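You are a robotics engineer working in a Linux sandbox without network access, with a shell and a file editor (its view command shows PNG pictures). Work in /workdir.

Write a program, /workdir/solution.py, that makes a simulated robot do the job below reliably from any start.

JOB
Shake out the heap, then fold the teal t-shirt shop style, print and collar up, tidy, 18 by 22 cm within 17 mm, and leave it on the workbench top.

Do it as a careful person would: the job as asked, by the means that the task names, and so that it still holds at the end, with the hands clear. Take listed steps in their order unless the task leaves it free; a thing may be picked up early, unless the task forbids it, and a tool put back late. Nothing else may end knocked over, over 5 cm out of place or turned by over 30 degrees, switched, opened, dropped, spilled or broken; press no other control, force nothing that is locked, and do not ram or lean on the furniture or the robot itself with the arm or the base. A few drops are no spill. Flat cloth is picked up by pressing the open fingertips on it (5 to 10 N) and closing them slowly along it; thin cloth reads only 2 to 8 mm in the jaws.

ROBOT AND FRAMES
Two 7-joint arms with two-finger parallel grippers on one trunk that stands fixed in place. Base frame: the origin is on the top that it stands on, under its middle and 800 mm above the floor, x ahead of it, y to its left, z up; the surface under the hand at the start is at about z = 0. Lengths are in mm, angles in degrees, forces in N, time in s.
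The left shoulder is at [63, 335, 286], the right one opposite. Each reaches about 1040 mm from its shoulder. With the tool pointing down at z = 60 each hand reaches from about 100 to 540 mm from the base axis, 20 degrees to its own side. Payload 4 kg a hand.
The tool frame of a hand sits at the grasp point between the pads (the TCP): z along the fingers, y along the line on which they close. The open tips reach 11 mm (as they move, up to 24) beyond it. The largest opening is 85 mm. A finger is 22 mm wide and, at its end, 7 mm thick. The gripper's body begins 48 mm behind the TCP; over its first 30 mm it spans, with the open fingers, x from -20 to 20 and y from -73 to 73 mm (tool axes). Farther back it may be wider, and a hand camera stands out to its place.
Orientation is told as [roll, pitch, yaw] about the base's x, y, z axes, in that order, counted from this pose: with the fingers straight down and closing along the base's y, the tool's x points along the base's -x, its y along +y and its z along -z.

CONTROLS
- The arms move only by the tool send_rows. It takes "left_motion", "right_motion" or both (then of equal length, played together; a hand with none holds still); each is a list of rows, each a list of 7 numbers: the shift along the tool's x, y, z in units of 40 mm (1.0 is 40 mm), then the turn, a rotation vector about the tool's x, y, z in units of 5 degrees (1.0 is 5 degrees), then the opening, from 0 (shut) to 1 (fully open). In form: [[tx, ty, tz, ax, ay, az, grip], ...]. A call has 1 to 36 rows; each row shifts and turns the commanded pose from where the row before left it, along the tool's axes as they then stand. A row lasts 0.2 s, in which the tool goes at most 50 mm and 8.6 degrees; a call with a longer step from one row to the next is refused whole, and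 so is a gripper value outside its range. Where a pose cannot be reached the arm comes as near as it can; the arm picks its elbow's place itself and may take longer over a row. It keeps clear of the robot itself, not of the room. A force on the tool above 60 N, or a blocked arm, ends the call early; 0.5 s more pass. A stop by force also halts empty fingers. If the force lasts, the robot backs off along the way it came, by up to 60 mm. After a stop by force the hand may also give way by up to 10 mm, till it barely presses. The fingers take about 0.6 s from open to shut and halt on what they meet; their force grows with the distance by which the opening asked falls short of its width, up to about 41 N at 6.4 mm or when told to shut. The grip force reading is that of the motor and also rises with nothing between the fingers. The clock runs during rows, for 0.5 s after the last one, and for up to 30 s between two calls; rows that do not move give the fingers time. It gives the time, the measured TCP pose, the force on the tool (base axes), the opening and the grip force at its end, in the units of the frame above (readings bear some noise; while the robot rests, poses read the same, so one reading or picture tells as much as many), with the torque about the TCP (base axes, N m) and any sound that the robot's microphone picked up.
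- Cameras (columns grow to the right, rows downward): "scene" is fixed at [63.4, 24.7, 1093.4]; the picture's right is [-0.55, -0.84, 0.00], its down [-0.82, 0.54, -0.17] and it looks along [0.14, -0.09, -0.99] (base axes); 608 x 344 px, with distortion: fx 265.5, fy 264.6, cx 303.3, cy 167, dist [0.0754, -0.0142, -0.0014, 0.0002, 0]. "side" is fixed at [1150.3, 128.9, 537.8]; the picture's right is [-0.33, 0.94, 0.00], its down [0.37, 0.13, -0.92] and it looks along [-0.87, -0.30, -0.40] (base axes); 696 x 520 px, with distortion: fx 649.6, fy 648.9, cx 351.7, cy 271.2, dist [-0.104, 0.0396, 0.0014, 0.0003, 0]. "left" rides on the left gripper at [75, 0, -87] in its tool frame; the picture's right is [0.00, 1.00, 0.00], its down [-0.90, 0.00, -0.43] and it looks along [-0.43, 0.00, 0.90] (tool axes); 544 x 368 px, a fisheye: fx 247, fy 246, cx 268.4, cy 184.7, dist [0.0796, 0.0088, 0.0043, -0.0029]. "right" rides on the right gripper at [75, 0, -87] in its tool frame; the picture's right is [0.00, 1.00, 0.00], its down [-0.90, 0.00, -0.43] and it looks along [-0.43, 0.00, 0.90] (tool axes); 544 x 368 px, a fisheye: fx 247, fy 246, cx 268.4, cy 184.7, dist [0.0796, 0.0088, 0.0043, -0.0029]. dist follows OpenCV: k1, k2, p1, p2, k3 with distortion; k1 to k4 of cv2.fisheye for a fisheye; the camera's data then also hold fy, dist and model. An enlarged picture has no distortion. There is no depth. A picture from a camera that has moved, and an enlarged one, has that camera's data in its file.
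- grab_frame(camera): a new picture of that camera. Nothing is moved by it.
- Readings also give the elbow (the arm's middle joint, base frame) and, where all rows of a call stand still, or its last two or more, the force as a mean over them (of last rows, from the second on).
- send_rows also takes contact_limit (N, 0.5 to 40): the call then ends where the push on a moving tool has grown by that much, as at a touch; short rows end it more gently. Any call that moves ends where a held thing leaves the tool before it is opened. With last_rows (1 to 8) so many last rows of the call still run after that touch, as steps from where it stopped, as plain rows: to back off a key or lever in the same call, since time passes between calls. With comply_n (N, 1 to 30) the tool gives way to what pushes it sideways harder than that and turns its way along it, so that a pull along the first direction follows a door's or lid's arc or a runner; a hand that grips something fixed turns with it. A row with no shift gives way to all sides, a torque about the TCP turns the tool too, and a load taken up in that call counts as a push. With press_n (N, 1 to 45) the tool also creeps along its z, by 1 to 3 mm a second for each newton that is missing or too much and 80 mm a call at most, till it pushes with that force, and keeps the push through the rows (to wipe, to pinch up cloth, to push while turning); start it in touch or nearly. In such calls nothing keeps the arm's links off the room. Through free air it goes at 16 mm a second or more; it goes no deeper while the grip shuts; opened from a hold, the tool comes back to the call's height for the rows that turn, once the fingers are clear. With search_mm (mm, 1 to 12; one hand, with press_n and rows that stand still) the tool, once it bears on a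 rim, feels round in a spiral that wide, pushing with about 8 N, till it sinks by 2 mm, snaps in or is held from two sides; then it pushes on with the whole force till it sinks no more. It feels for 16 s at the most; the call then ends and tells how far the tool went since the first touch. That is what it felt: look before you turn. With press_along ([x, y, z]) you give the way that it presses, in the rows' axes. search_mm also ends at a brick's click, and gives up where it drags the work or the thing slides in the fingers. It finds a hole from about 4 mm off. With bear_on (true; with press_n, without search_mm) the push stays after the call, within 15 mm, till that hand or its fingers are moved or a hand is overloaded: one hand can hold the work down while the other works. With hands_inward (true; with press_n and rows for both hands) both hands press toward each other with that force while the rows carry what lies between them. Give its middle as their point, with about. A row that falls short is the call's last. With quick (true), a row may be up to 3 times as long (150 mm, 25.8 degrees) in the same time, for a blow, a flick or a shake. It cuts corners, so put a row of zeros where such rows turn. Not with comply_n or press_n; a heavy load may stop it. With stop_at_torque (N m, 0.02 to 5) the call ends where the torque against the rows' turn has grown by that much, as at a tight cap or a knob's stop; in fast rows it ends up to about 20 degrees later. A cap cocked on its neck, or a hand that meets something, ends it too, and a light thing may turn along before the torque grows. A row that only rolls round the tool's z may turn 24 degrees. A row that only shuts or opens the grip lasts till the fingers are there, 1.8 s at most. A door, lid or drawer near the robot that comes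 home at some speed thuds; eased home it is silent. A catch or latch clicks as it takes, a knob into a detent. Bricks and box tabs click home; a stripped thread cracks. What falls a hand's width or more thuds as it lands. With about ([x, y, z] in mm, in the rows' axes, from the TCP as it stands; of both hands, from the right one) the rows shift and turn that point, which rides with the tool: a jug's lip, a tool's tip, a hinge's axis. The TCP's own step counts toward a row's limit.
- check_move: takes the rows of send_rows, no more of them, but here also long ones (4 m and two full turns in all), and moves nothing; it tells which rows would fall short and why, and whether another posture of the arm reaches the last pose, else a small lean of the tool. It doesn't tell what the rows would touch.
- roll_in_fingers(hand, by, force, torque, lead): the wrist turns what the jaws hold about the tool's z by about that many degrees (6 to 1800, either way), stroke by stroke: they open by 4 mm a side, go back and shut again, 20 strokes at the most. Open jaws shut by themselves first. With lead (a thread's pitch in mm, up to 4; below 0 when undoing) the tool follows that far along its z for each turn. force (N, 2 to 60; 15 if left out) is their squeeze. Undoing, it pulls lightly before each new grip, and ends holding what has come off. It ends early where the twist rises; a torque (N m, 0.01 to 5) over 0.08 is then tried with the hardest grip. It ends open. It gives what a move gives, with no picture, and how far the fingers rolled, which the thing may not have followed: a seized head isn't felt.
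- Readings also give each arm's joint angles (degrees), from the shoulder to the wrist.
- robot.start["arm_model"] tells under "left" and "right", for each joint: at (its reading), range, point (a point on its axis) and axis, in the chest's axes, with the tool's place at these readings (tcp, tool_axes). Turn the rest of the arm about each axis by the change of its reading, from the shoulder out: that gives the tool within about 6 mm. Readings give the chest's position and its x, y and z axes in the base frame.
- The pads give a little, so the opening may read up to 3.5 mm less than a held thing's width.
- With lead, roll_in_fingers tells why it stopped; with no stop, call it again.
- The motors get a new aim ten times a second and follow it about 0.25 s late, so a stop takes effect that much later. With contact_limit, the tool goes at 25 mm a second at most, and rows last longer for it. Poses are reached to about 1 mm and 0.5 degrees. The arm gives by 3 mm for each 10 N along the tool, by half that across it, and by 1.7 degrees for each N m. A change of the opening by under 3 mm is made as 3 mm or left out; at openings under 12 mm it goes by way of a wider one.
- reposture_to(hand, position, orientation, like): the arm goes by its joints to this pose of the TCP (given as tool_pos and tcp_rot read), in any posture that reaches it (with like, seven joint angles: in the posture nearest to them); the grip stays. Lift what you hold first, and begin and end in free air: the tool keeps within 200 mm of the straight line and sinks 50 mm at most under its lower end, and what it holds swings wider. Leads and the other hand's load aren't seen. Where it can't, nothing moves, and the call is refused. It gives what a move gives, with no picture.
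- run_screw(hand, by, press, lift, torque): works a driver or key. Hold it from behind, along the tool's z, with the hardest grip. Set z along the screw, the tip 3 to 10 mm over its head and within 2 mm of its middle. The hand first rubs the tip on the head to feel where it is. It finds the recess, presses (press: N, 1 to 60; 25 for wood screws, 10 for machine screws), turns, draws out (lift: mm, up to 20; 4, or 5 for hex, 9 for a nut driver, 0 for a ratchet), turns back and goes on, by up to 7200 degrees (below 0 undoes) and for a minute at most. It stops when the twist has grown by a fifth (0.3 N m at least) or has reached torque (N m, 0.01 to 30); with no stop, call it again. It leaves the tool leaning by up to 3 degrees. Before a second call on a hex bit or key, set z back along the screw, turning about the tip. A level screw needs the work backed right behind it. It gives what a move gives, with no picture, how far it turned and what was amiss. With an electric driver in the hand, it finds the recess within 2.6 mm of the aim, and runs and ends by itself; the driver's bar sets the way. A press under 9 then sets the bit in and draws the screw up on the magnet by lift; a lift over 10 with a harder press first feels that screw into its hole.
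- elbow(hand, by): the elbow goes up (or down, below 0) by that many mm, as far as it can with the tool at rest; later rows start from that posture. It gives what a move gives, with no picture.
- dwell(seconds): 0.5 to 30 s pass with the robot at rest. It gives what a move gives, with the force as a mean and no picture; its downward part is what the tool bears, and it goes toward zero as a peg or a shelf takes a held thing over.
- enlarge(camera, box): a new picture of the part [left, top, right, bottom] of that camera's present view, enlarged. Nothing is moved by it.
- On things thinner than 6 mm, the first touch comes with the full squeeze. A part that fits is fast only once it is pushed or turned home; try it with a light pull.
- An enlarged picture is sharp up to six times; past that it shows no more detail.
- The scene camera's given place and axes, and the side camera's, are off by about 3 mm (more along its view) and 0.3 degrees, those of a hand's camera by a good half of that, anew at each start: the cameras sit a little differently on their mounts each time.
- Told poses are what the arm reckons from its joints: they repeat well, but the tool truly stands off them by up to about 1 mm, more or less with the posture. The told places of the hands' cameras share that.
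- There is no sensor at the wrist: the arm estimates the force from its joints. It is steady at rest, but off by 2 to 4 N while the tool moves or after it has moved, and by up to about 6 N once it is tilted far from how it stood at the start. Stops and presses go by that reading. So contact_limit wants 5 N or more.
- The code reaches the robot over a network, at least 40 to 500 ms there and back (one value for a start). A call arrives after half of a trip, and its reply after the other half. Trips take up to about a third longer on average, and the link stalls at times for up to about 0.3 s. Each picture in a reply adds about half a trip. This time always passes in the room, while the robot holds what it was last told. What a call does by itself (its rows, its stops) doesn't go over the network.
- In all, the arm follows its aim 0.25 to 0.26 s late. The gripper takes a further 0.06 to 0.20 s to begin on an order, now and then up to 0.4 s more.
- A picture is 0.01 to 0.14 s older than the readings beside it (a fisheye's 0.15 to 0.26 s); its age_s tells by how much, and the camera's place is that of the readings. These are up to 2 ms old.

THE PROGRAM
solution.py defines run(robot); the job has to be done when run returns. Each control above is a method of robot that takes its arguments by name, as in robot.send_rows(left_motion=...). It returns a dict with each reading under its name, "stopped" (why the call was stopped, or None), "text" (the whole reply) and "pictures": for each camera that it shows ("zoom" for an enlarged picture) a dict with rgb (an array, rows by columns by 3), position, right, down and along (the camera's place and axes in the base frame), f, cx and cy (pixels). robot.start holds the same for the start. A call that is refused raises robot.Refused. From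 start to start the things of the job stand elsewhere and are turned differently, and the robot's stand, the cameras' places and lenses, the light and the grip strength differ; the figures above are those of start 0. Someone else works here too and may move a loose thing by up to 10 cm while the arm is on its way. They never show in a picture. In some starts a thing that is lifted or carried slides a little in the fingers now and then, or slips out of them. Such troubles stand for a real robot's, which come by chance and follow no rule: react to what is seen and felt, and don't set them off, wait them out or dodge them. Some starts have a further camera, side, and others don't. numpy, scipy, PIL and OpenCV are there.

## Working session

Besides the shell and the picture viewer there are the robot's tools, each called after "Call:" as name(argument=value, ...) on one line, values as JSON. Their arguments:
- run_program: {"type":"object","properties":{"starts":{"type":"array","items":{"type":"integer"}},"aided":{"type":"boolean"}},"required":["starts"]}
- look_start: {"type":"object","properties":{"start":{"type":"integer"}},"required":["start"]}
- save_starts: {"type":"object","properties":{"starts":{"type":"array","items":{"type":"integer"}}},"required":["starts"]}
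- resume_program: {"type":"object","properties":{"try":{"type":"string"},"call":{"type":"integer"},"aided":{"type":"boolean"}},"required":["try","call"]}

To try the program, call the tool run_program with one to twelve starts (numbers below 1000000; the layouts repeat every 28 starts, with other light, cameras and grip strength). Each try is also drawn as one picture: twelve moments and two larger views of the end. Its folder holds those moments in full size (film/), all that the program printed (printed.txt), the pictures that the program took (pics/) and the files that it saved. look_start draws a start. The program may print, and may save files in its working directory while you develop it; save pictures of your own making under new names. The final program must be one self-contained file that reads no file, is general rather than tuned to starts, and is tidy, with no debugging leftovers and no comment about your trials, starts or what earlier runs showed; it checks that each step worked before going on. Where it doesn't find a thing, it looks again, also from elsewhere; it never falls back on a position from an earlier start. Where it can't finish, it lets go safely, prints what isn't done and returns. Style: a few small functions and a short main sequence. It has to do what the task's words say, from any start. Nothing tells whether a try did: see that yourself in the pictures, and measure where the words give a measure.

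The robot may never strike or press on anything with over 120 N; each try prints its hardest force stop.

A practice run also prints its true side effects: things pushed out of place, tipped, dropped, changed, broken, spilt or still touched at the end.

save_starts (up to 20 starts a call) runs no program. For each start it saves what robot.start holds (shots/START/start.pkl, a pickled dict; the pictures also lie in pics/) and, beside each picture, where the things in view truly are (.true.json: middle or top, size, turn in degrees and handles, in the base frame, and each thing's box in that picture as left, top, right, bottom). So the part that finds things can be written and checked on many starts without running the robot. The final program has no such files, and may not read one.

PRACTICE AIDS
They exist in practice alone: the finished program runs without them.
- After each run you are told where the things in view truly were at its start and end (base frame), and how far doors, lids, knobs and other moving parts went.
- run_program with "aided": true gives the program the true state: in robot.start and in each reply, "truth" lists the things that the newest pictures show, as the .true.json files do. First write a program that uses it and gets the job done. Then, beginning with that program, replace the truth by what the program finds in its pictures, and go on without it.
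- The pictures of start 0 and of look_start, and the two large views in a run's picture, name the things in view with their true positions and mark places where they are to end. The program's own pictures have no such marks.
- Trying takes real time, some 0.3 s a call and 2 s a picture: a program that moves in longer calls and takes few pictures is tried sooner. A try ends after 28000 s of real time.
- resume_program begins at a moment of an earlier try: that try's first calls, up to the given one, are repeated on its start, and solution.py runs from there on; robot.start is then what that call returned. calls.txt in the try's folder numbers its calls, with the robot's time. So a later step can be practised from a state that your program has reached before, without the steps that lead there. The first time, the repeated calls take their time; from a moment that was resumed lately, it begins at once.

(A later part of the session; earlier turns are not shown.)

View /workdir/v/a.png

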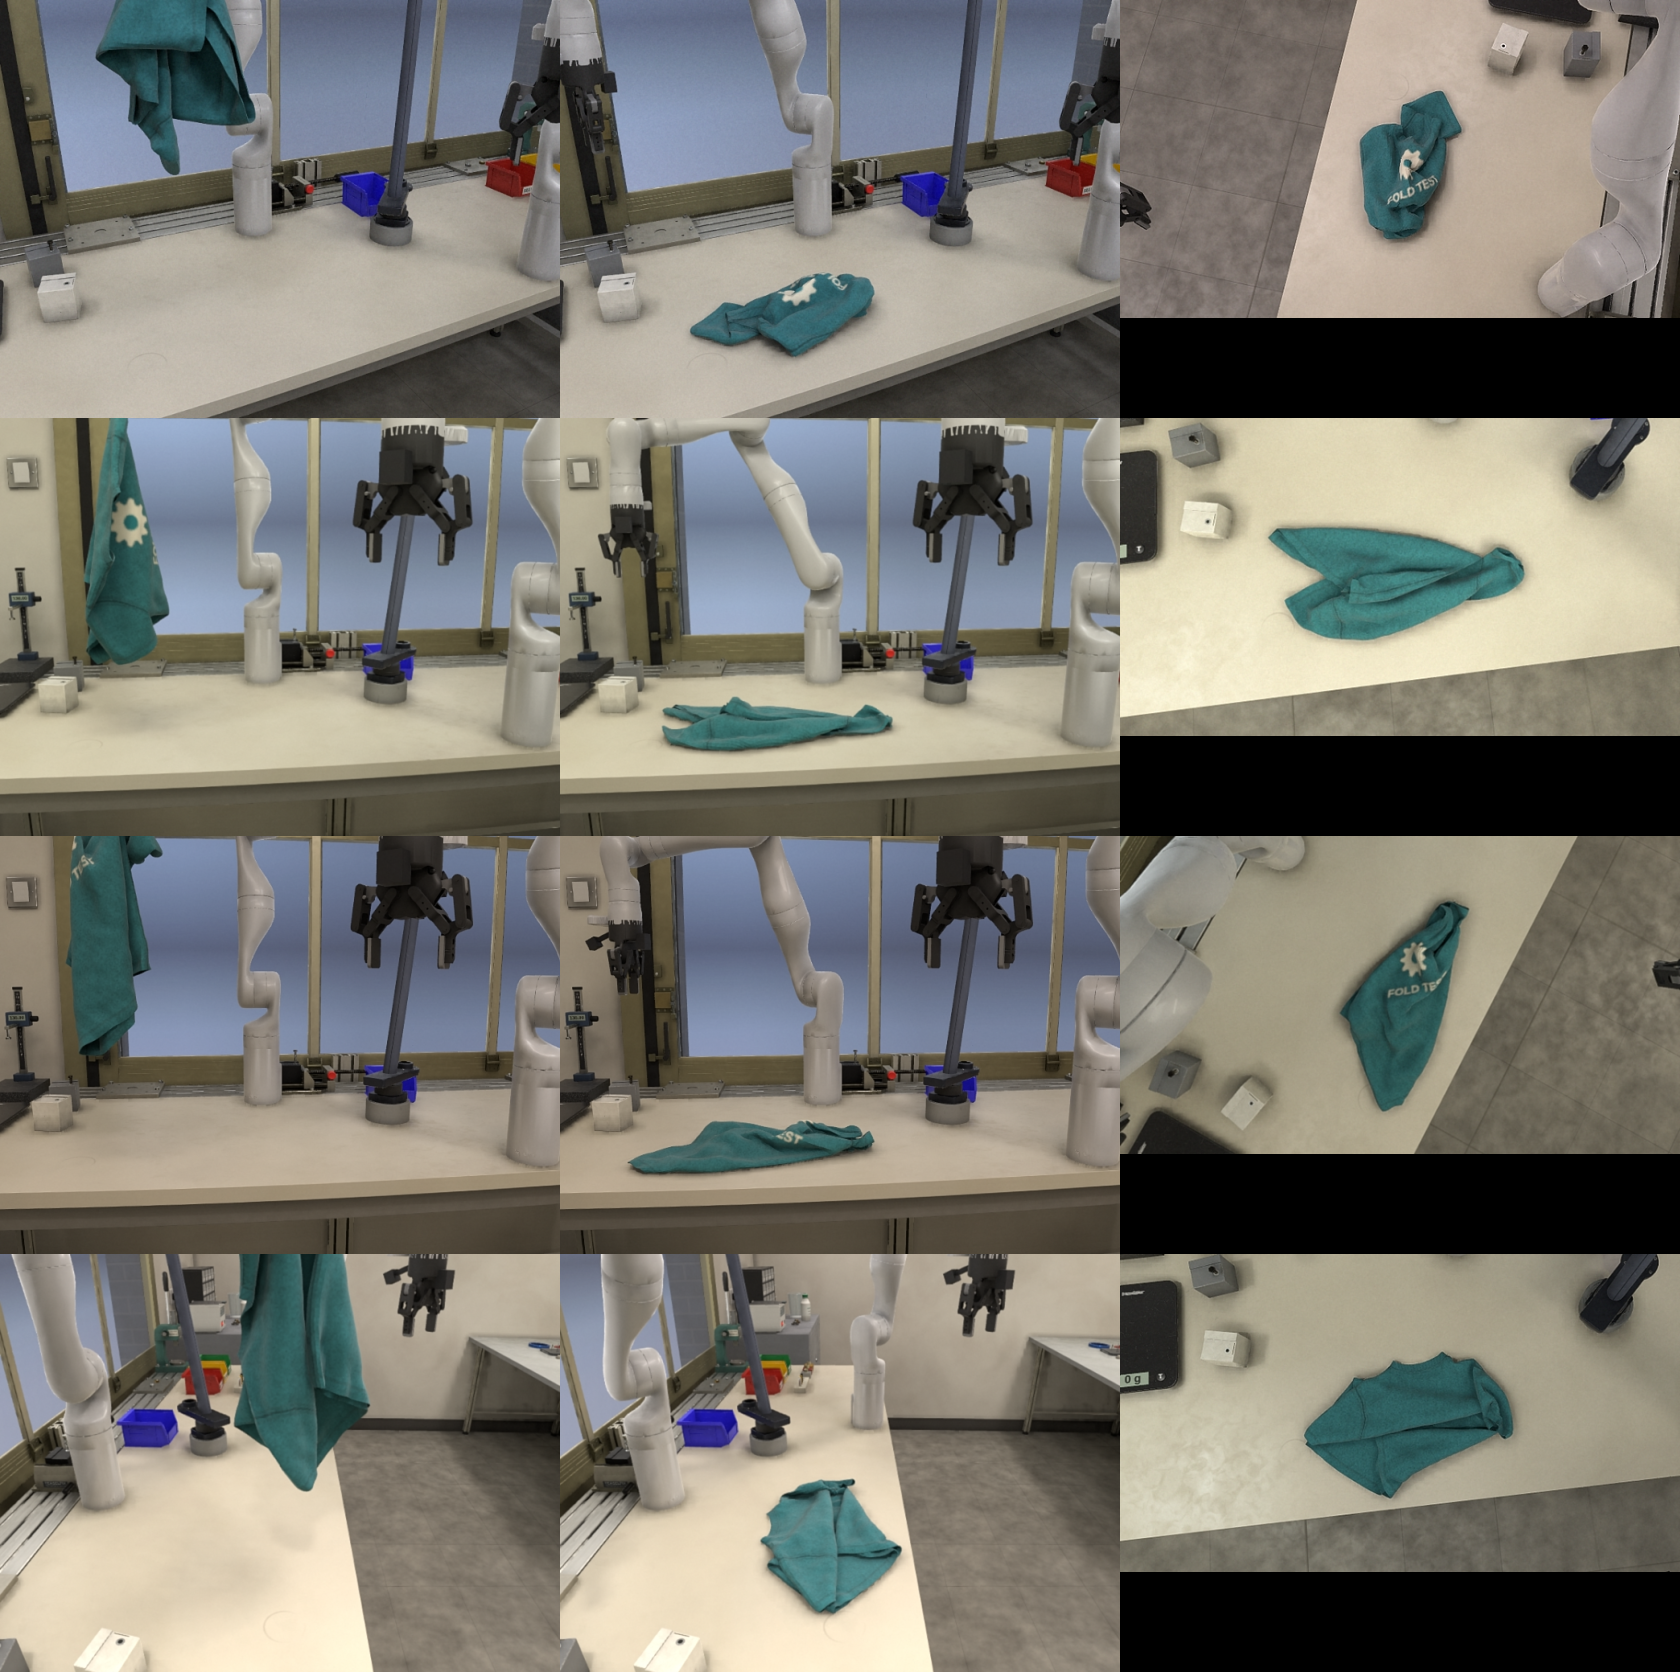

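```bash
cd /workdir
cat > dev/motion.py <<'E'
import numpy as np
import cv2
from scipy.spatial.transform import Rotation

HANDS = ("left", "right")
UPPER_ARM, FOREARM, WRIST_TO_TIP = 421.0, 314.0, 333.5
TIP = 24.0            # shut fingertips beyond the TCP
OPEN = 85.0
DOWN = np.diag([-1.0, 1.0, -1.0])


def unit(v):
    v = np.asarray(v, float)
    return v / np.maximum(np.linalg.norm(v, axis=-1, keepdims=True), 1e-9)


def norm(v):
    return np.linalg.norm(v, axis=-1)


def heading(v):
    return np.degrees(np.arctan2(v[..., 1], v[..., 0]))


def toward(angle):
    return np.stack([np.cos(np.radians(angle)), np.sin(np.radians(angle))], -1)


def across(v):
    return np.stack([-v[..., 1], v[..., 0]], -1)


def wrap(angle, period=360):
    return (angle + period / 2) % period - period / 2


def at(xy, z):
    xy = np.asarray(xy, float)[..., :2]
    return np.concatenate([xy, np.broadcast_to(z, xy.shape[:-1])[..., None]], -1)


def pose(tip, yaw, lean=(0, 0), opening=0):
    """Fingertip place, yaw, the way the fingers lean (degrees, as a level vector), opening."""
    return np.array([*tip, yaw, *lean, opening], float)


def axes_of(p):
    lean = Rotation.from_rotvec([p[5], -p[4], 0], degrees=True)
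    return (lean * Rotation.from_euler("z", p[3], degrees=True)).as_matrix() @ DOWN


def finger_axis(lean):
    angle = np.radians(norm(lean))
    return at(unit(lean) * np.sin(angle)[..., None], -np.cos(angle))


def arm_points(shoulder, tip, lean):
    """Elbow, wrist and strain (0 where the pose is comfortable) of an elbow-up arm."""
    axis = finger_axis(lean)
    wrist = tip - WRIST_TO_TIP * axis
    span = norm(wrist - shoulder)
    ahead = unit(wrist - shoulder)
    along = np.clip((UPPER_ARM ** 2 + span ** 2 - FOREARM ** 2) / (2 * span), -UPPER_ARM, UPPER_ARM)
    up = unit([0, 0, 1] - ahead[..., 2:] * ahead)
    elbow = shoulder + ahead * along[..., None] + up * np.sqrt(UPPER_ARM ** 2 - along ** 2)[..., None]
    bend = np.degrees(np.arccos(np.clip((unit(wrist - elbow) * axis).sum(-1), -1, 1)))
    radius = norm((wrist - shoulder)[..., :2])
    strain = (np.maximum(span - 705, 0) + np.maximum(290 - radius, 0) + 5 * np.maximum(bend - 106, 0))
    return elbow, wrist, strain


class Arms:
    def __init__(self, robot):
        self.robot = robot
        self.reading = dict(robot.start)
        chest = np.array(robot.start["chest position"])
        model = robot.start["arm_model"]
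        self.shoulder = {h: at(model[h]["point"][0], 0) + chest for h in HANDS}
        self.wrist_sign = {h: np.sign(np.dot(model[h]["axis"][6], model[h]["tool_axes"][2])) for h in HANDS}
        self.opening = {h: self.reading[h + "_gripper_width"] for h in HANDS}

    def frame(self, hand):
        turn = Rotation.from_euler("xyz", self.reading[hand + "_tcp_rot"], degrees=True)
        return np.array(self.reading[hand + "_tool_pos"], float), turn.as_matrix() @ DOWN

    def bearing(self, hand, xy):
        return heading(np.asarray(xy)[..., :2] - self.shoulder[hand][:2])

    def now(self, hand):
        tcp, axes = self.frame(hand)
        lean = unit(axes[:2, 2]) * np.degrees(np.arccos(np.clip(-axes[2, 2], -1, 1)))
        upright = Rotation.from_rotvec([-lean[1], lean[0], 0], degrees=True).as_matrix() @ axes
        by_joint = self.bearing(hand, tcp) + 180 - self.wrist_sign[hand] * self.reading[hand + "_joint angles"][6]
        yaw = by_joint + wrap(heading(-upright[:, 0]) - by_joint)
        return pose(tcp + TIP * axes[:, 2], yaw, lean, min(self.opening[hand], OPEN))

    def easy_lean(self, hand, tip, wish=(0, 0)):
        """The lean nearest to the wish at which the arm reaches the tip."""
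        extra = np.arange(-45, 81, 2.5)
        leans = np.asarray(wish) + extra[:, None] * unit((tip - self.shoulder[hand])[:2])
        strain = arm_points(self.shoulder[hand], tip, leans)[2]
        return leans[np.argmin(strain * 10 + np.abs(extra))]

    def reach(self, hand, tip, yaw=None, wish=(0, 0), opening=None):
        tip = np.asarray(tip, float)
        return pose(tip, self.now(hand)[3] if yaw is None else yaw, self.easy_lean(hand, tip, wish),
                    self.opening[hand] if opening is None else opening)

    def send(self, rows, **options):
        reply = self.robot.send_rows(**{h + "_motion": r for h, r in rows.items()}, **options)
        self.reading.update(reply)
        return reply["stopped"]

    def rows(self, hand, poses):
        tcp, axes = self.frame(hand)
        rows = []
        for p in poses:
            new_axes = axes_of(p)
            new_tcp = p[:3] - TIP * new_axes[:, 2]
            turn = Rotation.from_matrix(axes.T @ new_axes).as_rotvec(degrees=True)
            rows.append([float(v) for v in (*(axes.T @ (new_tcp - tcp) / 40), *(turn / 5), np.clip(p[6] / OPEN, 0, 1))])
            tcp, axes = new_tcp, new_axes
        return rows

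    def follow(self, ways, step=44.0, **options):
        """Takes each hand through its list of poses, all hands in time with each other."""
        legs = max(map(len, ways.values()))
        ways = {h: [self.now(h)] + list(w) + [w[-1]] * (legs - len(w)) for h, w in ways.items()}
        paths = {h: [] for h in ways}
        for i in range(legs):
            moves = [w[i + 1] - w[i] for w in ways.values()]
            count = max(max(norm(m[:3]) / step, np.hypot(m[3], norm(m[4:6])) / 7.5, 1) for m in moves)
            for h, w in ways.items():
                paths[h] += list(np.linspace(w[i], w[i + 1], int(np.ceil(count)) + 1)[1:])
        for first in range(0, len(next(iter(paths.values()))), 36):
            parts = {h: p[first:first + 36] for h, p in paths.items()}
            self.opening.update({h: p[-1][6] for h, p in parts.items()})
            stopped = self.send({h: self.rows(h, p) for h, p in parts.items()}, **options)
            if stopped:
                return stopped
        return None

    def jaw_yaw(self, hand, xy, closing):
        """The yaw that closes the jaws along a direction, well inside the wrist's range."""
        middle = self.bearing(hand, xy) + 180
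        return middle + wrap(heading(closing) - 90 - middle, 180)
E
cat > dev/log.py <<'E'


import pickle, time
class Logged:
    def __init__(s, robot):
        s.r = robot; s.start = robot.start; s.Refused = robot.Refused; s.t0 = time.time(); s.n = 0
        s.f = open('log.pkl', 'wb'); pickle.dump(('start', {}, dict(robot.start)), s.f); s.txt = open('log.txt', 'w')
    def say(s, *a): print(*a, file=s.txt, flush=True)
    def __getattr__(s, name):
        def call(**kw):
            try:
                r = getattr(s.r, name)(**kw)
            except s.Refused as e:
                s.say('REFUSED', name, e); raise
            s.n += 1
            pickle.dump((name, kw, dict(r)), s.f); s.f.flush()
            line = f"#{s.n} {name} t={r.get('time_s')} real={time.time()-s.t0:.0f} " + ' '.join(f'{k}={len(v) if "motion" in k else v}' for k, v in kw.items())
            if r.get('stopped'): line += f" STOP={r['stopped']}"
            for h in ('left', 'right'):
                if h + '_tool_pos' in r and (h + '_motion' in kw or kw.get('hand') == h):
                    line += f"\n     {h[0]} p={r[h+'_tool_pos']} r={r[h+'_tcp_rot']} F={r[h+'_force']} w={r[h+'_gripper_width']} g={r[h+'_grip_force']} q={[round(x) for x in r[h+'_joint angles']]}"
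            extra = [l for l in r.get('text', '').split('\n') if not l.startswith(('left_', 'right_', 'chest', 'time_s')) and 'joints allow' not in l]
            if extra and name not in ('grab_frame', 'enlarge'): line += '\n     ' + ' | '.join(extra)[:300]
            if name in ('grab_frame', 'enlarge'):
                for t in r.get('truth', []):
                    if 'shirt' in t['name']: line += f"\n     own={[[int(x) for x in c] for c in t['own_corners']]} neck={t['neck']} open={t['lies_open']} top={t['top_z']}"
            s.say(line)
            return r
        return call
def shirt_truth(r):
    for t in r.get('truth', []):
        if 'shirt' in t['name']: return t
E
cat > dev/e3.py <<'E'
def short(w): return 13 * (w / 85) ** 1.8
def zoom(robot, P, rad, cam='scene'):
    p = robot.start['pictures'][cam]
    d = np.array(P, float) - p['position']; z = d @ p['along']
    u, v = p['cx'] + p['f'] * (d @ p['right']) / z, p['cy'] + p['f'] * (d @ p['down']) / z
    r = p['f'] * rad / z; H, W = p['rgb'].shape[:2]
    return shirt_truth(robot.enlarge(camera=cam, box=[max(0, u - 1.5*r), max(0, v - r), min(W, u + 1.5*r), min(H, v + r)]))
def pinch(a, spots, w=44):
    ways = {}
    for h, (xy, closing) in spots.items():
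        yaw = a.jaw_yaw(h, xy, closing)
        leans = np.arange(-30, 31, 2.5)[:, None] * toward(yaw)
        lean = leans[np.argmin(arm_points(a.shoulder[h], at(xy, 0), leans)[2] * 10 + norm(leans))]
        ways[h] = [a.reach(h, at(xy, 120), yaw, lean, w), pose(at(xy, 14), yaw, lean, w)]
    a.follow(ways)
    for h, wy in ways.items():
        low = wy[-1].copy(); low[2] = -14
        a.follow({h: [low]}, step=5, contact_limit=6)
    ways = {}
    for h in spots:
        p = a.now(h); ways[h] = []
        for ww in np.linspace(w, 0, 6)[1:]:
            q = p.copy(); q[2] += short(w) - short(ww) + 0.02 * len(ways[h]) - 1; q[6] = ww; ways[h].append(q)
        ways[h].append(q + [0, 0, 0.1, 0, 0, 0, 0])
    a.follow(ways)
def shake(a, hands, d=70, n=3):
    rows = {}
    for h in hands:
        v = a.frame(h)[1].T @ np.array([0, 0, -d]) / 40
        rows[h] = [[*map(float, v), 0, 0, 0, 0], [*map(float, -v), 0, 0, 0, 0]] * n
    a.send(rows, quick=True)
def stretch_lay(robot, a, mid, line, n, H):
    """line: from right hand to left hand"""
    p = {h: a.now(h) for h in HANDS}
    d = norm(p['left'][:2] - p['right'][:2]); turn = wrap(heading(line) - heading(p['left'][:2] - p['right'][:2]))
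    sg = {'left': 1, 'right': -1}
    S = mid - n * H * 0.5
    yaw = {h: p[h][3] + turn for h in HANDS}
    a.follow({h: [a.reach(h, p[h][:3] + [0, 0, 150]), a.reach(h, at(S + sg[h] * line * d * 0.46, H + 40), yaw[h])] for h in HANDS})
    a.follow({h: [pose(at(S + sg[h] * line * 290, H + 40), yaw[h], a.now(h)[4:6])] for h in HANDS}, step=8, contact_limit=5)
    d = norm(a.now('left')[:2] - a.now('right')[:2]); robot.say('stretched', d)
    robot.grab_frame(camera='side')
    d -= 16
    a.follow({h: [a.reach(h, at(S + sg[h] * line * d / 2, H + 80))] for h in HANDS})
    shake(a, HANDS, 50, 2)
    robot.grab_frame(camera='side')
    a.follow({h: [a.reach(h, at(S + sg[h] * line * d / 2 - n * 60, H + 20)), a.reach(h, at(S + sg[h] * line * d / 2 + n * 60, H * 0.55)), a.reach(h, at(S + sg[h] * line * d / 2 + n * H * 0.7, 70)), a.reach(h, at(S + sg[h] * line * d / 2 + n * H, 8))] for h in HANDS}, step=35)
    robot.grab_frame(camera='side')
    a.follow({h: [a.now(h) + [0, 0, 1, 0, 0, 0, 40], a.now(h) + [0, 0, 2, 0, 0, 0, 40], a.now(h) + [0, 0, 3, 0, 0, 0, 40], a.reach(h, a.now(h)[:3] + [0, 0, 120], opening=40), a.reach(h, PARK[h], opening=40)] for h in HANDS})
PARK = {'left': [430, 250, 250], 'right': [350, -620, 250]}
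U = toward(135); V = toward(225)
def run(robot):
    robot = Logged(robot); a = Arms(robot)
    t = shirt_truth(robot.start)
    c = np.array(t['centre']); oc = np.array(t['own_corners'])
    k = {(549, -244): 0, (582, -325): 1, (586, -296): 2, (614, -310): 3, (580, -326): 4, (513, -303): 5, (586, -309): 6}[(int(c[0]), int(c[1]))]
    if k == 1:
        for w in (85, 70, 55, 40, 25, 0):
            a.follow({'left': [a.reach('left', [250, 50, 30], 130, opening=w), a.reach('left', [250, 50, -short(w) + 6], 130, opening=w)]})
            a.follow({'left': [a.reach('left', [250, 50, -25], 130)]}, step=3, contact_limit=6)
    i = 2 if k % 2 == 0 else 3
    P = oc[i][:2]; d = unit(c[:2] - P)
    a.follow({'left': [a.reach('left', PARK['left'], 160)], 'right': [a.reach('right', [480, -300, 220], 170)]})
    pinch(a, {'right': (P + d * 15, d)})
    S = np.array([500., -370])
    a.follow({'right': [a.reach('right', a.now('right')[:3] + [0, 0, 250]), a.reach('right', at(S + U * 80, 600))]})
    shake(a, ['right'])
    a.follow({'right': [a.reach('right', at(S, 490)), a.reach('right', at(S + U * 130, 300)), a.reach('right', at(S + U * 470, 15))]})
    a.follow({'right': [a.now('right') + [0, 0, z, 0, 0, 0, 40] for z in (1, 2, 3, 120)] + [a.reach('right', PARK['right'], opening=40)]})
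    t = zoom(robot, [330, -180, 0], 300); oc = np.array(t['own_corners'])[:, :2]
    j = np.argmax(norm(oc - oc[i])); line = unit(oc[i] - oc[j])
    pinch(a, {'left': (oc[i] - line * 12, line), 'right': (oc[j] + line * 15, line)})
    stretch_lay(robot, a, np.array([340., -150]), U, V if k < 3 else -V, 300)
    t = zoom(robot, [330, -180, 0], 300); oc = np.array(t['own_corners'])[:, :2]
    robot.grab_frame(camera='side')
    rest = [m for m in range(4) if m not in (i, j)]
    m = rest[np.argmax([abs((oc[m] - oc[i]) @ V) for m in rest])]
    keep = i if (i < 2) != (m < 2) else j
    l, r = (keep, m) if keep == i else (m, keep)
    cen = oc.mean(0)
    robot.say('pair', l, r)
    pinch(a, {h: (oc[q] + unit(cen - oc[q]) * 15, unit(cen - oc[q])) for h, q in (('left', l), ('right', r))})
    stretch_lay(robot, a, np.array([330., -160]), U, V, 400)
    t = zoom(robot, [330, -180, 0], 300)
    robot.grab_frame(camera='side')
E
cat dev/motion.py dev/log.py dev/e3.py > solution.py; python3 -c "
import pickle; exec(open('solution.py').read())
class R: pass
for s in (0,1,2,6,16):
    r=R(); r.start=pickle.load(open(f'shots/{s}/start.pkl','rb')); a=Arms(r)
    for h in HANDS: print(s,h,a.now(h).round(1),a.bearing(h,a.now(h)).round(),r.start[h+'_joint angles'])
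"
```

```text
0 left [ 5.434e+02 -1.700e+01  2.683e+02  0.000e+00  0.000e+00  1.000e-01
  8.500e+01] -36.0 [33.1, 42.1, -6.4, 47.5, 4.4, 90.5, 142.2]
0 right [ 525.8 -410.6  236.7    0.     0.     0.    85. ] -10.0 [28.1, 34.8, 65.2, 85.4, -31.8, 80.0, -141.5]
1 left [ 5.396e+02 -6.360e+01  2.883e+02  1.000e-01  0.000e+00  0.000e+00
  8.500e+01] -39.0 [40.3, 47.5, 3.9, 33.0, -2.9, 99.6, 141.8]
1 right [ 4.589e+02 -5.729e+02  2.364e+02  1.000e-01  0.000e+00  0.000e+00
  8.500e+01] -31.0 [-13.1, 24.8, 27.7, 85.7, -11.8, 72.4, -137.7]
2 left [4.290e+02 3.338e+02 3.020e+02 0.000e+00 1.000e-01 0.000e+00 8.500e+01] 1.0 [121.8, -42.5, 75.5, 95.4, 41.2, 95.7, 133.8]
2 right [376.2  -8.5 212.3 360.    0.    0.   85. ] 45.0 [45.5, 22.9, 0.3, 91.1, -0.1, 66.0, 134.8]
6 left [ 4.335e+02  5.474e+02  2.479e+02  3.599e+02 -1.000e-01  0.000e+00
  8.500e+01] 30.0 [-6.2, 20.3, 33.8, 91.2, -11.7, 72.2, -137.9]
6 right [375.   32.7 240.5 360.    0.    0.   85. ] 49.0 [48.5, 25.3, -0.6, 81.7, 0.3, 72.9, 130.9]
16 left [422.1 622.8 258.7 360.    0.    0.   85. ] 39.0 [-21.6, 23.5, 26.3, 83.1, -10.5, 75.8, -131.4]
16 right [375.6  18.3 260.9 360.    0.    0.   85. ] 48.0 [47.3, 23.2, -0.4, 81.3, 0.2, 75.6, 132.2]
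```

Call:
run_program(starts=[0,3,5,12,13,19], aided=true)

```text
start 0: the program ran to its end; ended at 108 s after 39 calls; force stops 0; side effects: none; picture: runs/005_start0/film.png
truly, at the start (base frame, mm): workbench top top [11.0, -46.0, 0.0], turned 135.0 degrees; teal t-shirt middle [549.0, -244.0, 32.0], its own corners (two of the hem, then the upper outer ends) [[594.0, -179.0, 1.0], [555.0, -241.0, 1.0], [440.0, -222.0, 1.0], [643.0, -248.0, 1.0]], the middle of its top edge [479.0, -296.0, 5.0], 21% lying open; test block middle [527.0, -520.0, 34.0], turned 123.0 degrees; short bolt middle [425.0, -623.0, 70.0], turned 143.0 degrees; bench scale tare button middle [646.0, -588.0, 19.0], slid to -0.0 (shut 0.0, open 2.0); test block middle [435.0, -640.0, 34.0], turned 143.0 degrees; bench scale middle [624.0, -688.0, 9.0], turned 135.0 degrees
truly, at the end (base frame, mm): workbench top top [11.0, -46.0, 0.0], turned 135.0 degrees; teal t-shirt middle [300.0, -204.0, 6.0], its own corners (two of the hem, then the upper outer ends) [[267.0, -455.0, 5.0], [367.0, -285.0, 2.0], [486.0, -11.0, 10.0], [94.0, -197.0, 9.0]], the middle of its top edge [226.0, -39.0, 2.0], 71% lying open; short bolt middle [425.0, -623.0, 70.0], turned 143.0 degrees; sash bolt middle [192.0, -790.0, 236.0], slid to -0.0 (shut 0.0, open 22.0); test block middle [435.0, -640.0, 34.0], turned 143.0 degrees; sash lever middle [213.0, -806.0, 117.0], turned to -0.0 degrees (shut 0.0, open 80.0); gauge slider middle [419.0, -908.0, 202.0], slid to 0.0 (shut 0.0, open 130.0); test block middle [527.0, -520.0, 34.0], turned 123.0 degrees; height gauge middle [454.0, -875.0, 147.0], turned 135.0 degrees; bench scale middle [624.0, -688.0, 9.0], turned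 135.0 degrees; bench scale tare button middle [646.0, -588.0, 19.0], slid to -0.0 (shut 0.0, open 2.0)
truly, parts that move: bench scale tare button slides from 0 (shut) to 2 (open) mm: -0 at the start, -0 to -0 on the way, -0 at the end; vise release button slides from 0 (shut) to 6 (open) mm: -0 at the start, -0 to -0 on the way, -0 at the end; vise jaw slides from 0 (shut) to 97 (open) mm: 61.6 at the start, 61.6 to 61.6 on the way, 61.6 at the end; vise handle turns from 0 (shut) to 360 (open) degrees: 0 at the start, 0 to 0 on the way, 0 at the end; sash bolt slides from 0 (shut) to 22 (open) mm: -0 at the start, -0 to -0 on the way, -0 at the end; sash lever turns from 0 (shut) to 80 (open) degrees: -0 at the start, -0 to -0 on the way, -0 at the end; gauge slider slides from 0 (shut) to 130 (open) mm: 0 at the start, 0 to 0 on the way, 0 at the end

start 3: the program ran to its end; ended at 116 s after 51 calls; force stops 0; side effects: none; picture: runs/005_start3/film.png
truly, at the start (base frame, mm): workbench top top [11.0, -46.0, 0.0], turned 135.0 degrees; teal t-shirt middle [582.0, -325.0, 32.0], its own corners (two of the hem, then the upper outer ends) [[654.0, -291.0, 1.0], [589.0, -326.0, 1.0], [499.0, -252.0, 1.0], [662.0, -376.0, 1.0]], the middle of its top edge [495.0, -335.0, 5.0], 21% lying open; test block middle [527.0, -520.0, 34.0], turned 123.0 degrees; short bolt middle [425.0, -623.0, 70.0], turned 143.0 degrees; bench scale tare button middle [646.0, -588.0, 19.0], slid to -0.0 (shut 0.0, open 2.0); test block middle [435.0, -640.0, 34.0], turned 143.0 degrees; bench scale middle [624.0, -688.0, 9.0], turned 135.0 degrees
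truly, at the end (base frame, mm): workbench top top [11.0, -46.0, 0.0], turned 135.0 degrees; teal t-shirt middle [194.0, -191.0, 11.0], its own corners (two of the hem, then the upper outer ends) [[293.0, -139.0, 42.0], [308.0, -417.0, 9.0], [337.0, -139.0, 3.0], [60.0, -180.0, 13.0]], the middle of its top edge [161.0, -61.0, 2.0], 46% lying open; short bolt middle [425.0, -623.0, 70.0], turned 143.0 degrees; sash bolt middle [192.0, -790.0, 236.0], slid to -0.0 (shut 0.0, open 22.0); test block middle [435.0, -640.0, 34.0], turned 143.0 degrees; sash lever middle [213.0, -806.0, 117.0], turned to -0.0 degrees (shut 0.0, open 80.0); gauge slider middle [419.0, -908.0, 202.0], slid to 0.0 (shut 0.0, open 130.0); test block middle [527.0, -520.0, 34.0], turned 123.0 degrees; height gauge middle [454.0, -875.0, 147.0], turned 135.0 degrees; bench scale middle [624.0, -688.0, 9.0], turned 135.0 degrees; bench scale tare button middle [646.0, -588.0, 19.0], slid to -0.0 (shut 0.0, open 2.0)
truly, parts that move: bench scale tare button slides from 0 (shut) to 2 (open) mm: -0 at the start, -0 to -0 on the way, -0 at the end; vise release button slides from 0 (shut) to 6 (open) mm: -0 at the start, -0 to -0 on the way, -0 at the end; vise jaw slides from 0 (shut) to 97 (open) mm: 61.6 at the start, 61.6 to 61.6 on the way, 61.6 at the end; vise handle turns from 0 (shut) to 360 (open) degrees: 0 at the start, 0 to 0 on the way, 0 at the end; sash bolt slides from 0 (shut) to 22 (open) mm: -0 at the start, -0 to -0 on the way, -0 at the end; sash lever turns from 0 (shut) to 80 (open) degrees: -0 at the start, -0 to -0 on the way, -0 at the end; gauge slider slides from 0 (shut) to 130 (open) mm: 0 at the start, 0 to 0 on the way, 0 at the end

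start 5: the program ran to its end; ended at 98 s after 39 calls; force stops 0; side effects: none; picture: runs/005_start5/film.png
truly, at the start (base frame, mm): workbench top top [11.0, -46.0, 0.0], turned 135.0 degrees; teal t-shirt middle [586.0, -296.0, 32.0], its own corners (two of the hem, then the upper outer ends) [[633.0, -232.0, 1.0], [593.0, -293.0, 1.0], [478.0, -271.0, 1.0], [680.0, -303.0, 1.0]], the middle of its top edge [514.0, -346.0, 5.0], 21% lying open; test block middle [527.0, -520.0, 34.0], turned 123.0 degrees; short bolt middle [425.0, -623.0, 70.0], turned 143.0 degrees; test block middle [435.0, -640.0, 34.0], turned 143.0 degrees; bench scale tare button middle [646.0, -588.0, 19.0], slid to -0.0 (shut 0.0, open 2.0); bench scale middle [624.0, -688.0, 9.0], turned 135.0 degrees; sash bolt middle [192.0, -790.0, 236.0], slid to -0.0 (shut 0.0, open 22.0)
truly, at the end (base frame, mm): workbench top top [11.0, -46.0, 0.0], turned 135.0 degrees; teal t-shirt middle [289.0, -204.0, 5.0], its own corners (two of the hem, then the upper outer ends) [[305.0, -436.0, 29.0], [462.0, -360.0, 2.0], [468.0, -2.0, 10.0], [82.0, -190.0, 15.0]], the middle of its top edge [213.0, -33.0, 2.0], 82% lying open; short bolt middle [425.0, -623.0, 70.0], turned 143.0 degrees; sash bolt middle [192.0, -790.0, 236.0], slid to -0.0 (shut 0.0, open 22.0); test block middle [435.0, -640.0, 34.0], turned 143.0 degrees; sash lever middle [213.0, -806.0, 117.0], turned to -0.0 degrees (shut 0.0, open 80.0); gauge slider middle [419.0, -908.0, 202.0], slid to 0.0 (shut 0.0, open 130.0); test block middle [527.0, -520.0, 34.0], turned 123.0 degrees; height gauge middle [454.0, -875.0, 147.0], turned 135.0 degrees; bench scale middle [624.0, -688.0, 9.0],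 turned 135.0 degrees; bench scale tare button middle [646.0, -588.0, 19.0], slid to -0.0 (shut 0.0, open 2.0)
truly, parts that move: bench scale tare button slides from 0 (shut) to 2 (open) mm: -0 at the start, -0 to -0 on the way, -0 at the end; sash bolt slides from 0 (shut) to 22 (open) mm: -0 at the start, -0 to -0 on the way, -0 at the end; vise release button slides from 0 (shut) to 6 (open) mm: -0 at the start, -0 to -0 on the way, -0 at the end; vise jaw slides from 0 (shut) to 97 (open) mm: 61.6 at the start, 61.6 to 61.6 on the way, 61.6 at the end; vise handle turns from 0 (shut) to 360 (open) degrees: 0 at the start, 0 to 0 on the way, 0 at the end; sash lever turns from 0 (shut) to 80 (open) degrees: -0 at the start, -0 to -0 on the way, -0 at the end; gauge slider slides from 0 (shut) to 130 (open) mm: 0 at the start, 0 to 0 on the way, 0 at the end

start 12: the program ran to its end; ended at 100 s after 39 calls; force stops 0; side effects: none; picture: runs/005_start12/film.png
truly, at the start (base frame, mm): workbench top top [11.0, -46.0, 0.0], turned 135.0 degrees; teal t-shirt middle [614.0, -310.0, 32.0], its own corners (two of the hem, then the upper outer ends) [[669.0, -253.0, 1.0], [621.0, -308.0, 1.0], [511.0, -270.0, 1.0], [706.0, -330.0, 1.0]], the middle of its top edge [536.0, -350.0, 5.0], 21% lying open; test block middle [527.0, -520.0, 34.0], turned 123.0 degrees; short bolt middle [425.0, -623.0, 70.0], turned 143.0 degrees; test block middle [435.0, -640.0, 34.0], turned 143.0 degrees; bench scale tare button middle [646.0, -588.0, 19.0], slid to -0.0 (shut 0.0, open 2.0); bench scale middle [624.0, -688.0, 9.0], turned 135.0 degrees
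truly, at the end (base frame, mm): workbench top top [11.0, -46.0, 0.0], turned 135.0 degrees; teal t-shirt middle [189.0, -224.0, 13.0], its own corners (two of the hem, then the upper outer ends) [[263.0, -161.0, 2.0], [296.0, -412.0, 2.0], [346.0, -130.0, 2.0], [39.0, -171.0, 18.0]], the middle of its top edge [189.0, -167.0, 15.0], 38% lying open; short bolt middle [425.0, -623.0, 70.0], turned 143.0 degrees; test block middle [435.0, -640.0, 34.0], turned 143.0 degrees; test block middle [527.0, -520.0, 34.0], turned 123.0 degrees; sash lever middle [213.0, -806.0, 117.0], turned to -0.0 degrees (shut 0.0, open 80.0); bench scale tare button middle [646.0, -588.0, 19.0], slid to -0.0 (shut 0.0, open 2.0); bench scale middle [624.0, -688.0, 9.0], turned 135.0 degrees; gauge slider middle [419.0, -908.0, 202.0], slid to 0.0 (shut 0.0, open 130.0); height gauge middle [454.0, -875.0, 147.0], turned 135.0 degrees
truly, parts that move: bench scale tare button slides from 0 (shut) to 2 (open) mm: -0 at the start, -0 to -0 on the way, -0 at the end; vise release button slides from 0 (shut) to 6 (open) mm: -0 at the start, -0 to -0 on the way, -0 at the end; vise jaw slides from 0 (shut) to 97 (open) mm: 61.6 at the start, 61.6 to 61.6 on the way, 61.6 at the end; vise handle turns from 0 (shut) to 360 (open) degrees: 0 at the start, 0 to 0 on the way, 0 at the end; sash lever turns from 0 (shut) to 80 (open) degrees: -0 at the start, -0 to -0 on the way, -0 at the end; gauge slider slides from 0 (shut) to 130 (open) mm: 0 at the start, 0 to 0 on the way, 0 at the end

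start 13: the program ran to its end; ended at 94 s after 39 calls; force stops 0; side effects: none; picture: runs/005_start13/film.png
truly, at the start (base frame, mm): workbench top top [11.0, -46.0, 0.0], turned 135.0 degrees; teal t-shirt middle [580.0, -326.0, 32.0], its own corners (two of the hem, then the upper outer ends) [[645.0, -279.0, 1.0], [588.0, -325.0, 1.0], [486.0, -269.0, 1.0], [668.0, -361.0, 1.0]], the middle of its top edge [497.0, -351.0, 5.0], 20% lying open; test block middle [527.0, -520.0, 34.0], turned 123.0 degrees; short bolt middle [425.0, -623.0, 70.0], turned 143.0 degrees; test block middle [435.0, -640.0, 34.0], turned 143.0 degrees; bench scale tare button middle [646.0, -588.0, 19.0], slid to -0.0 (shut 0.0, open 2.0); bench scale middle [624.0, -688.0, 9.0], turned 135.0 degrees
truly, at the end (base frame, mm): workbench top top [11.0, -46.0, 0.0], turned 135.0 degrees; teal t-shirt middle [297.0, -168.0, 4.0], its own corners (two of the hem, then the upper outer ends) [[297.0, -432.0, 2.0], [517.0, -252.0, 2.0], [449.0, 41.0, 15.0], [55.0, -185.0, 8.0]], the middle of its top edge [200.0, -8.0, 2.0], 88% lying open; vise release button middle [-133.0, -242.0, 48.0], slid to -0.0 (shut 0.0, open 6.0); long bolt middle [-93.0, -338.0, 89.0], turned 135.0 degrees; short bolt middle [425.0, -623.0, 70.0], turned 143.0 degrees; test block middle [-86.0, -356.0, 43.0], turned 135.0 degrees; vise jaw middle [-119.0, -325.0, 33.0], slid to 61.6 (shut 0.0, open 97.0); test block middle [527.0, -520.0, 34.0], turned 123.0 degrees; test block middle [435.0, -640.0, 34.0], turned 143.0 degrees; parts bin middle [-172.0, -85.0, 38.0], turned 133.0 degrees; vise handle middle [-247.0, -197.0, 47.0], turned to 0.0 degrees (shut 0.0, open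 360.0); bench scale tare button middle [646.0, -588.0, 19.0], slid to -0.0 (shut 0.0, open 2.0); sash lever middle [213.0, -806.0, 117.0], turned to -0.0 degrees (shut 0.0, open 80.0); bench scale middle [624.0, -688.0, 9.0], turned 135.0 degrees
truly, parts that move: bench scale tare button slides from 0 (shut) to 2 (open) mm: -0 at the start, -0 to -0 on the way, -0 at the end; vise release button slides from 0 (shut) to 6 (open) mm: -0 at the start, -0 to -0 on the way, -0 at the end; vise jaw slides from 0 (shut) to 97 (open) mm: 61.6 at the start, 61.6 to 61.6 on the way, 61.6 at the end; vise handle turns from 0 (shut) to 360 (open) degrees: 0 at the start, 0 to 0 on the way, 0 at the end; sash bolt slides from 0 (shut) to 22 (open) mm: -0 at the start, -0 to -0 on the way, -0 at the end; sash lever turns from 0 (shut) to 80 (open) degrees: -0 at the start, -0 to -0 on the way, -0 at the end; gauge slider slides from 0 (shut) to 130 (open) mm: 0 at the start, 0 to 0 on the way, 0 at the end

start 19: the program ran to its end; ended at 107 s after 39 calls; force stops 0; side effects: none; picture: runs/005_start19/film.png
truly, at the start (base frame, mm): workbench top top [11.0, -46.0, 0.0], turned 135.0 degrees; teal t-shirt middle [513.0, -303.0, 32.0], its own corners (two of the hem, then the upper outer ends) [[574.0, -251.0, 1.0], [520.0, -301.0, 1.0], [414.0, -253.0, 1.0], [603.0, -331.0, 1.0]], the middle of its top edge [432.0, -335.0, 5.0], 21% lying open; test block middle [527.0, -520.0, 34.0], turned 123.0 degrees; short bolt middle [425.0, -623.0, 70.0], turned 143.0 degrees; test block middle [435.0, -640.0, 34.0], turned 143.0 degrees; bench scale tare button middle [646.0, -588.0, 19.0], slid to -0.0 (shut 0.0, open 2.0)
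truly, at the end (base frame, mm): workbench top top [11.0, -46.0, 0.0], turned 135.0 degrees; teal t-shirt middle [322.0, -173.0, 12.0], its own corners (two of the hem, then the upper outer ends) [[382.0, -332.0, 2.0], [517.0, -228.0, 2.0], [337.0, 15.0, 1.0], [158.0, -196.0, 12.0]], the middle of its top edge [278.0, -135.0, 4.0], 54% lying open; test block middle [527.0, -520.0, 34.0], turned 123.0 degrees; short bolt middle [425.0, -623.0, 70.0], turned 143.0 degrees; vise release button middle [-133.0, -242.0, 48.0], slid to -0.0 (shut 0.0, open 6.0); test block middle [435.0, -640.0, 34.0], turned 143.0 degrees; test block middle [-86.0, -356.0, 43.0], turned 135.0 degrees; vise jaw middle [-119.0, -325.0, 33.0], slid to 61.6 (shut 0.0, open 97.0); parts bin middle [-172.0, -85.0, 38.0], turned 133.0 degrees
truly, parts that move: bench scale tare button slides from 0 (shut) to 2 (open) mm: -0 at the start, -0 to -0 on the way, -0 at the end; vise release button slides from 0 (shut) to 6 (open) mm: -0 at the start, -0 to -0 on the way, -0 at the end; vise jaw slides from 0 (shut) to 97 (open) mm: 61.6 at the start, 61.6 to 61.6 on the way, 61.6 at the end; vise handle turns from 0 (shut) to 360 (open) degrees: 0 at the start, 0 to 0 on the way, 0 at the end; sash lever turns from 0 (shut) to 80 (open) degrees: -0 at the start, -0 to -0 on the way, -0 at the end; gauge slider slides from 0 (shut) to 130 (open) mm: 0 at the start, 0 to 0 on the way, 0 at the end
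```

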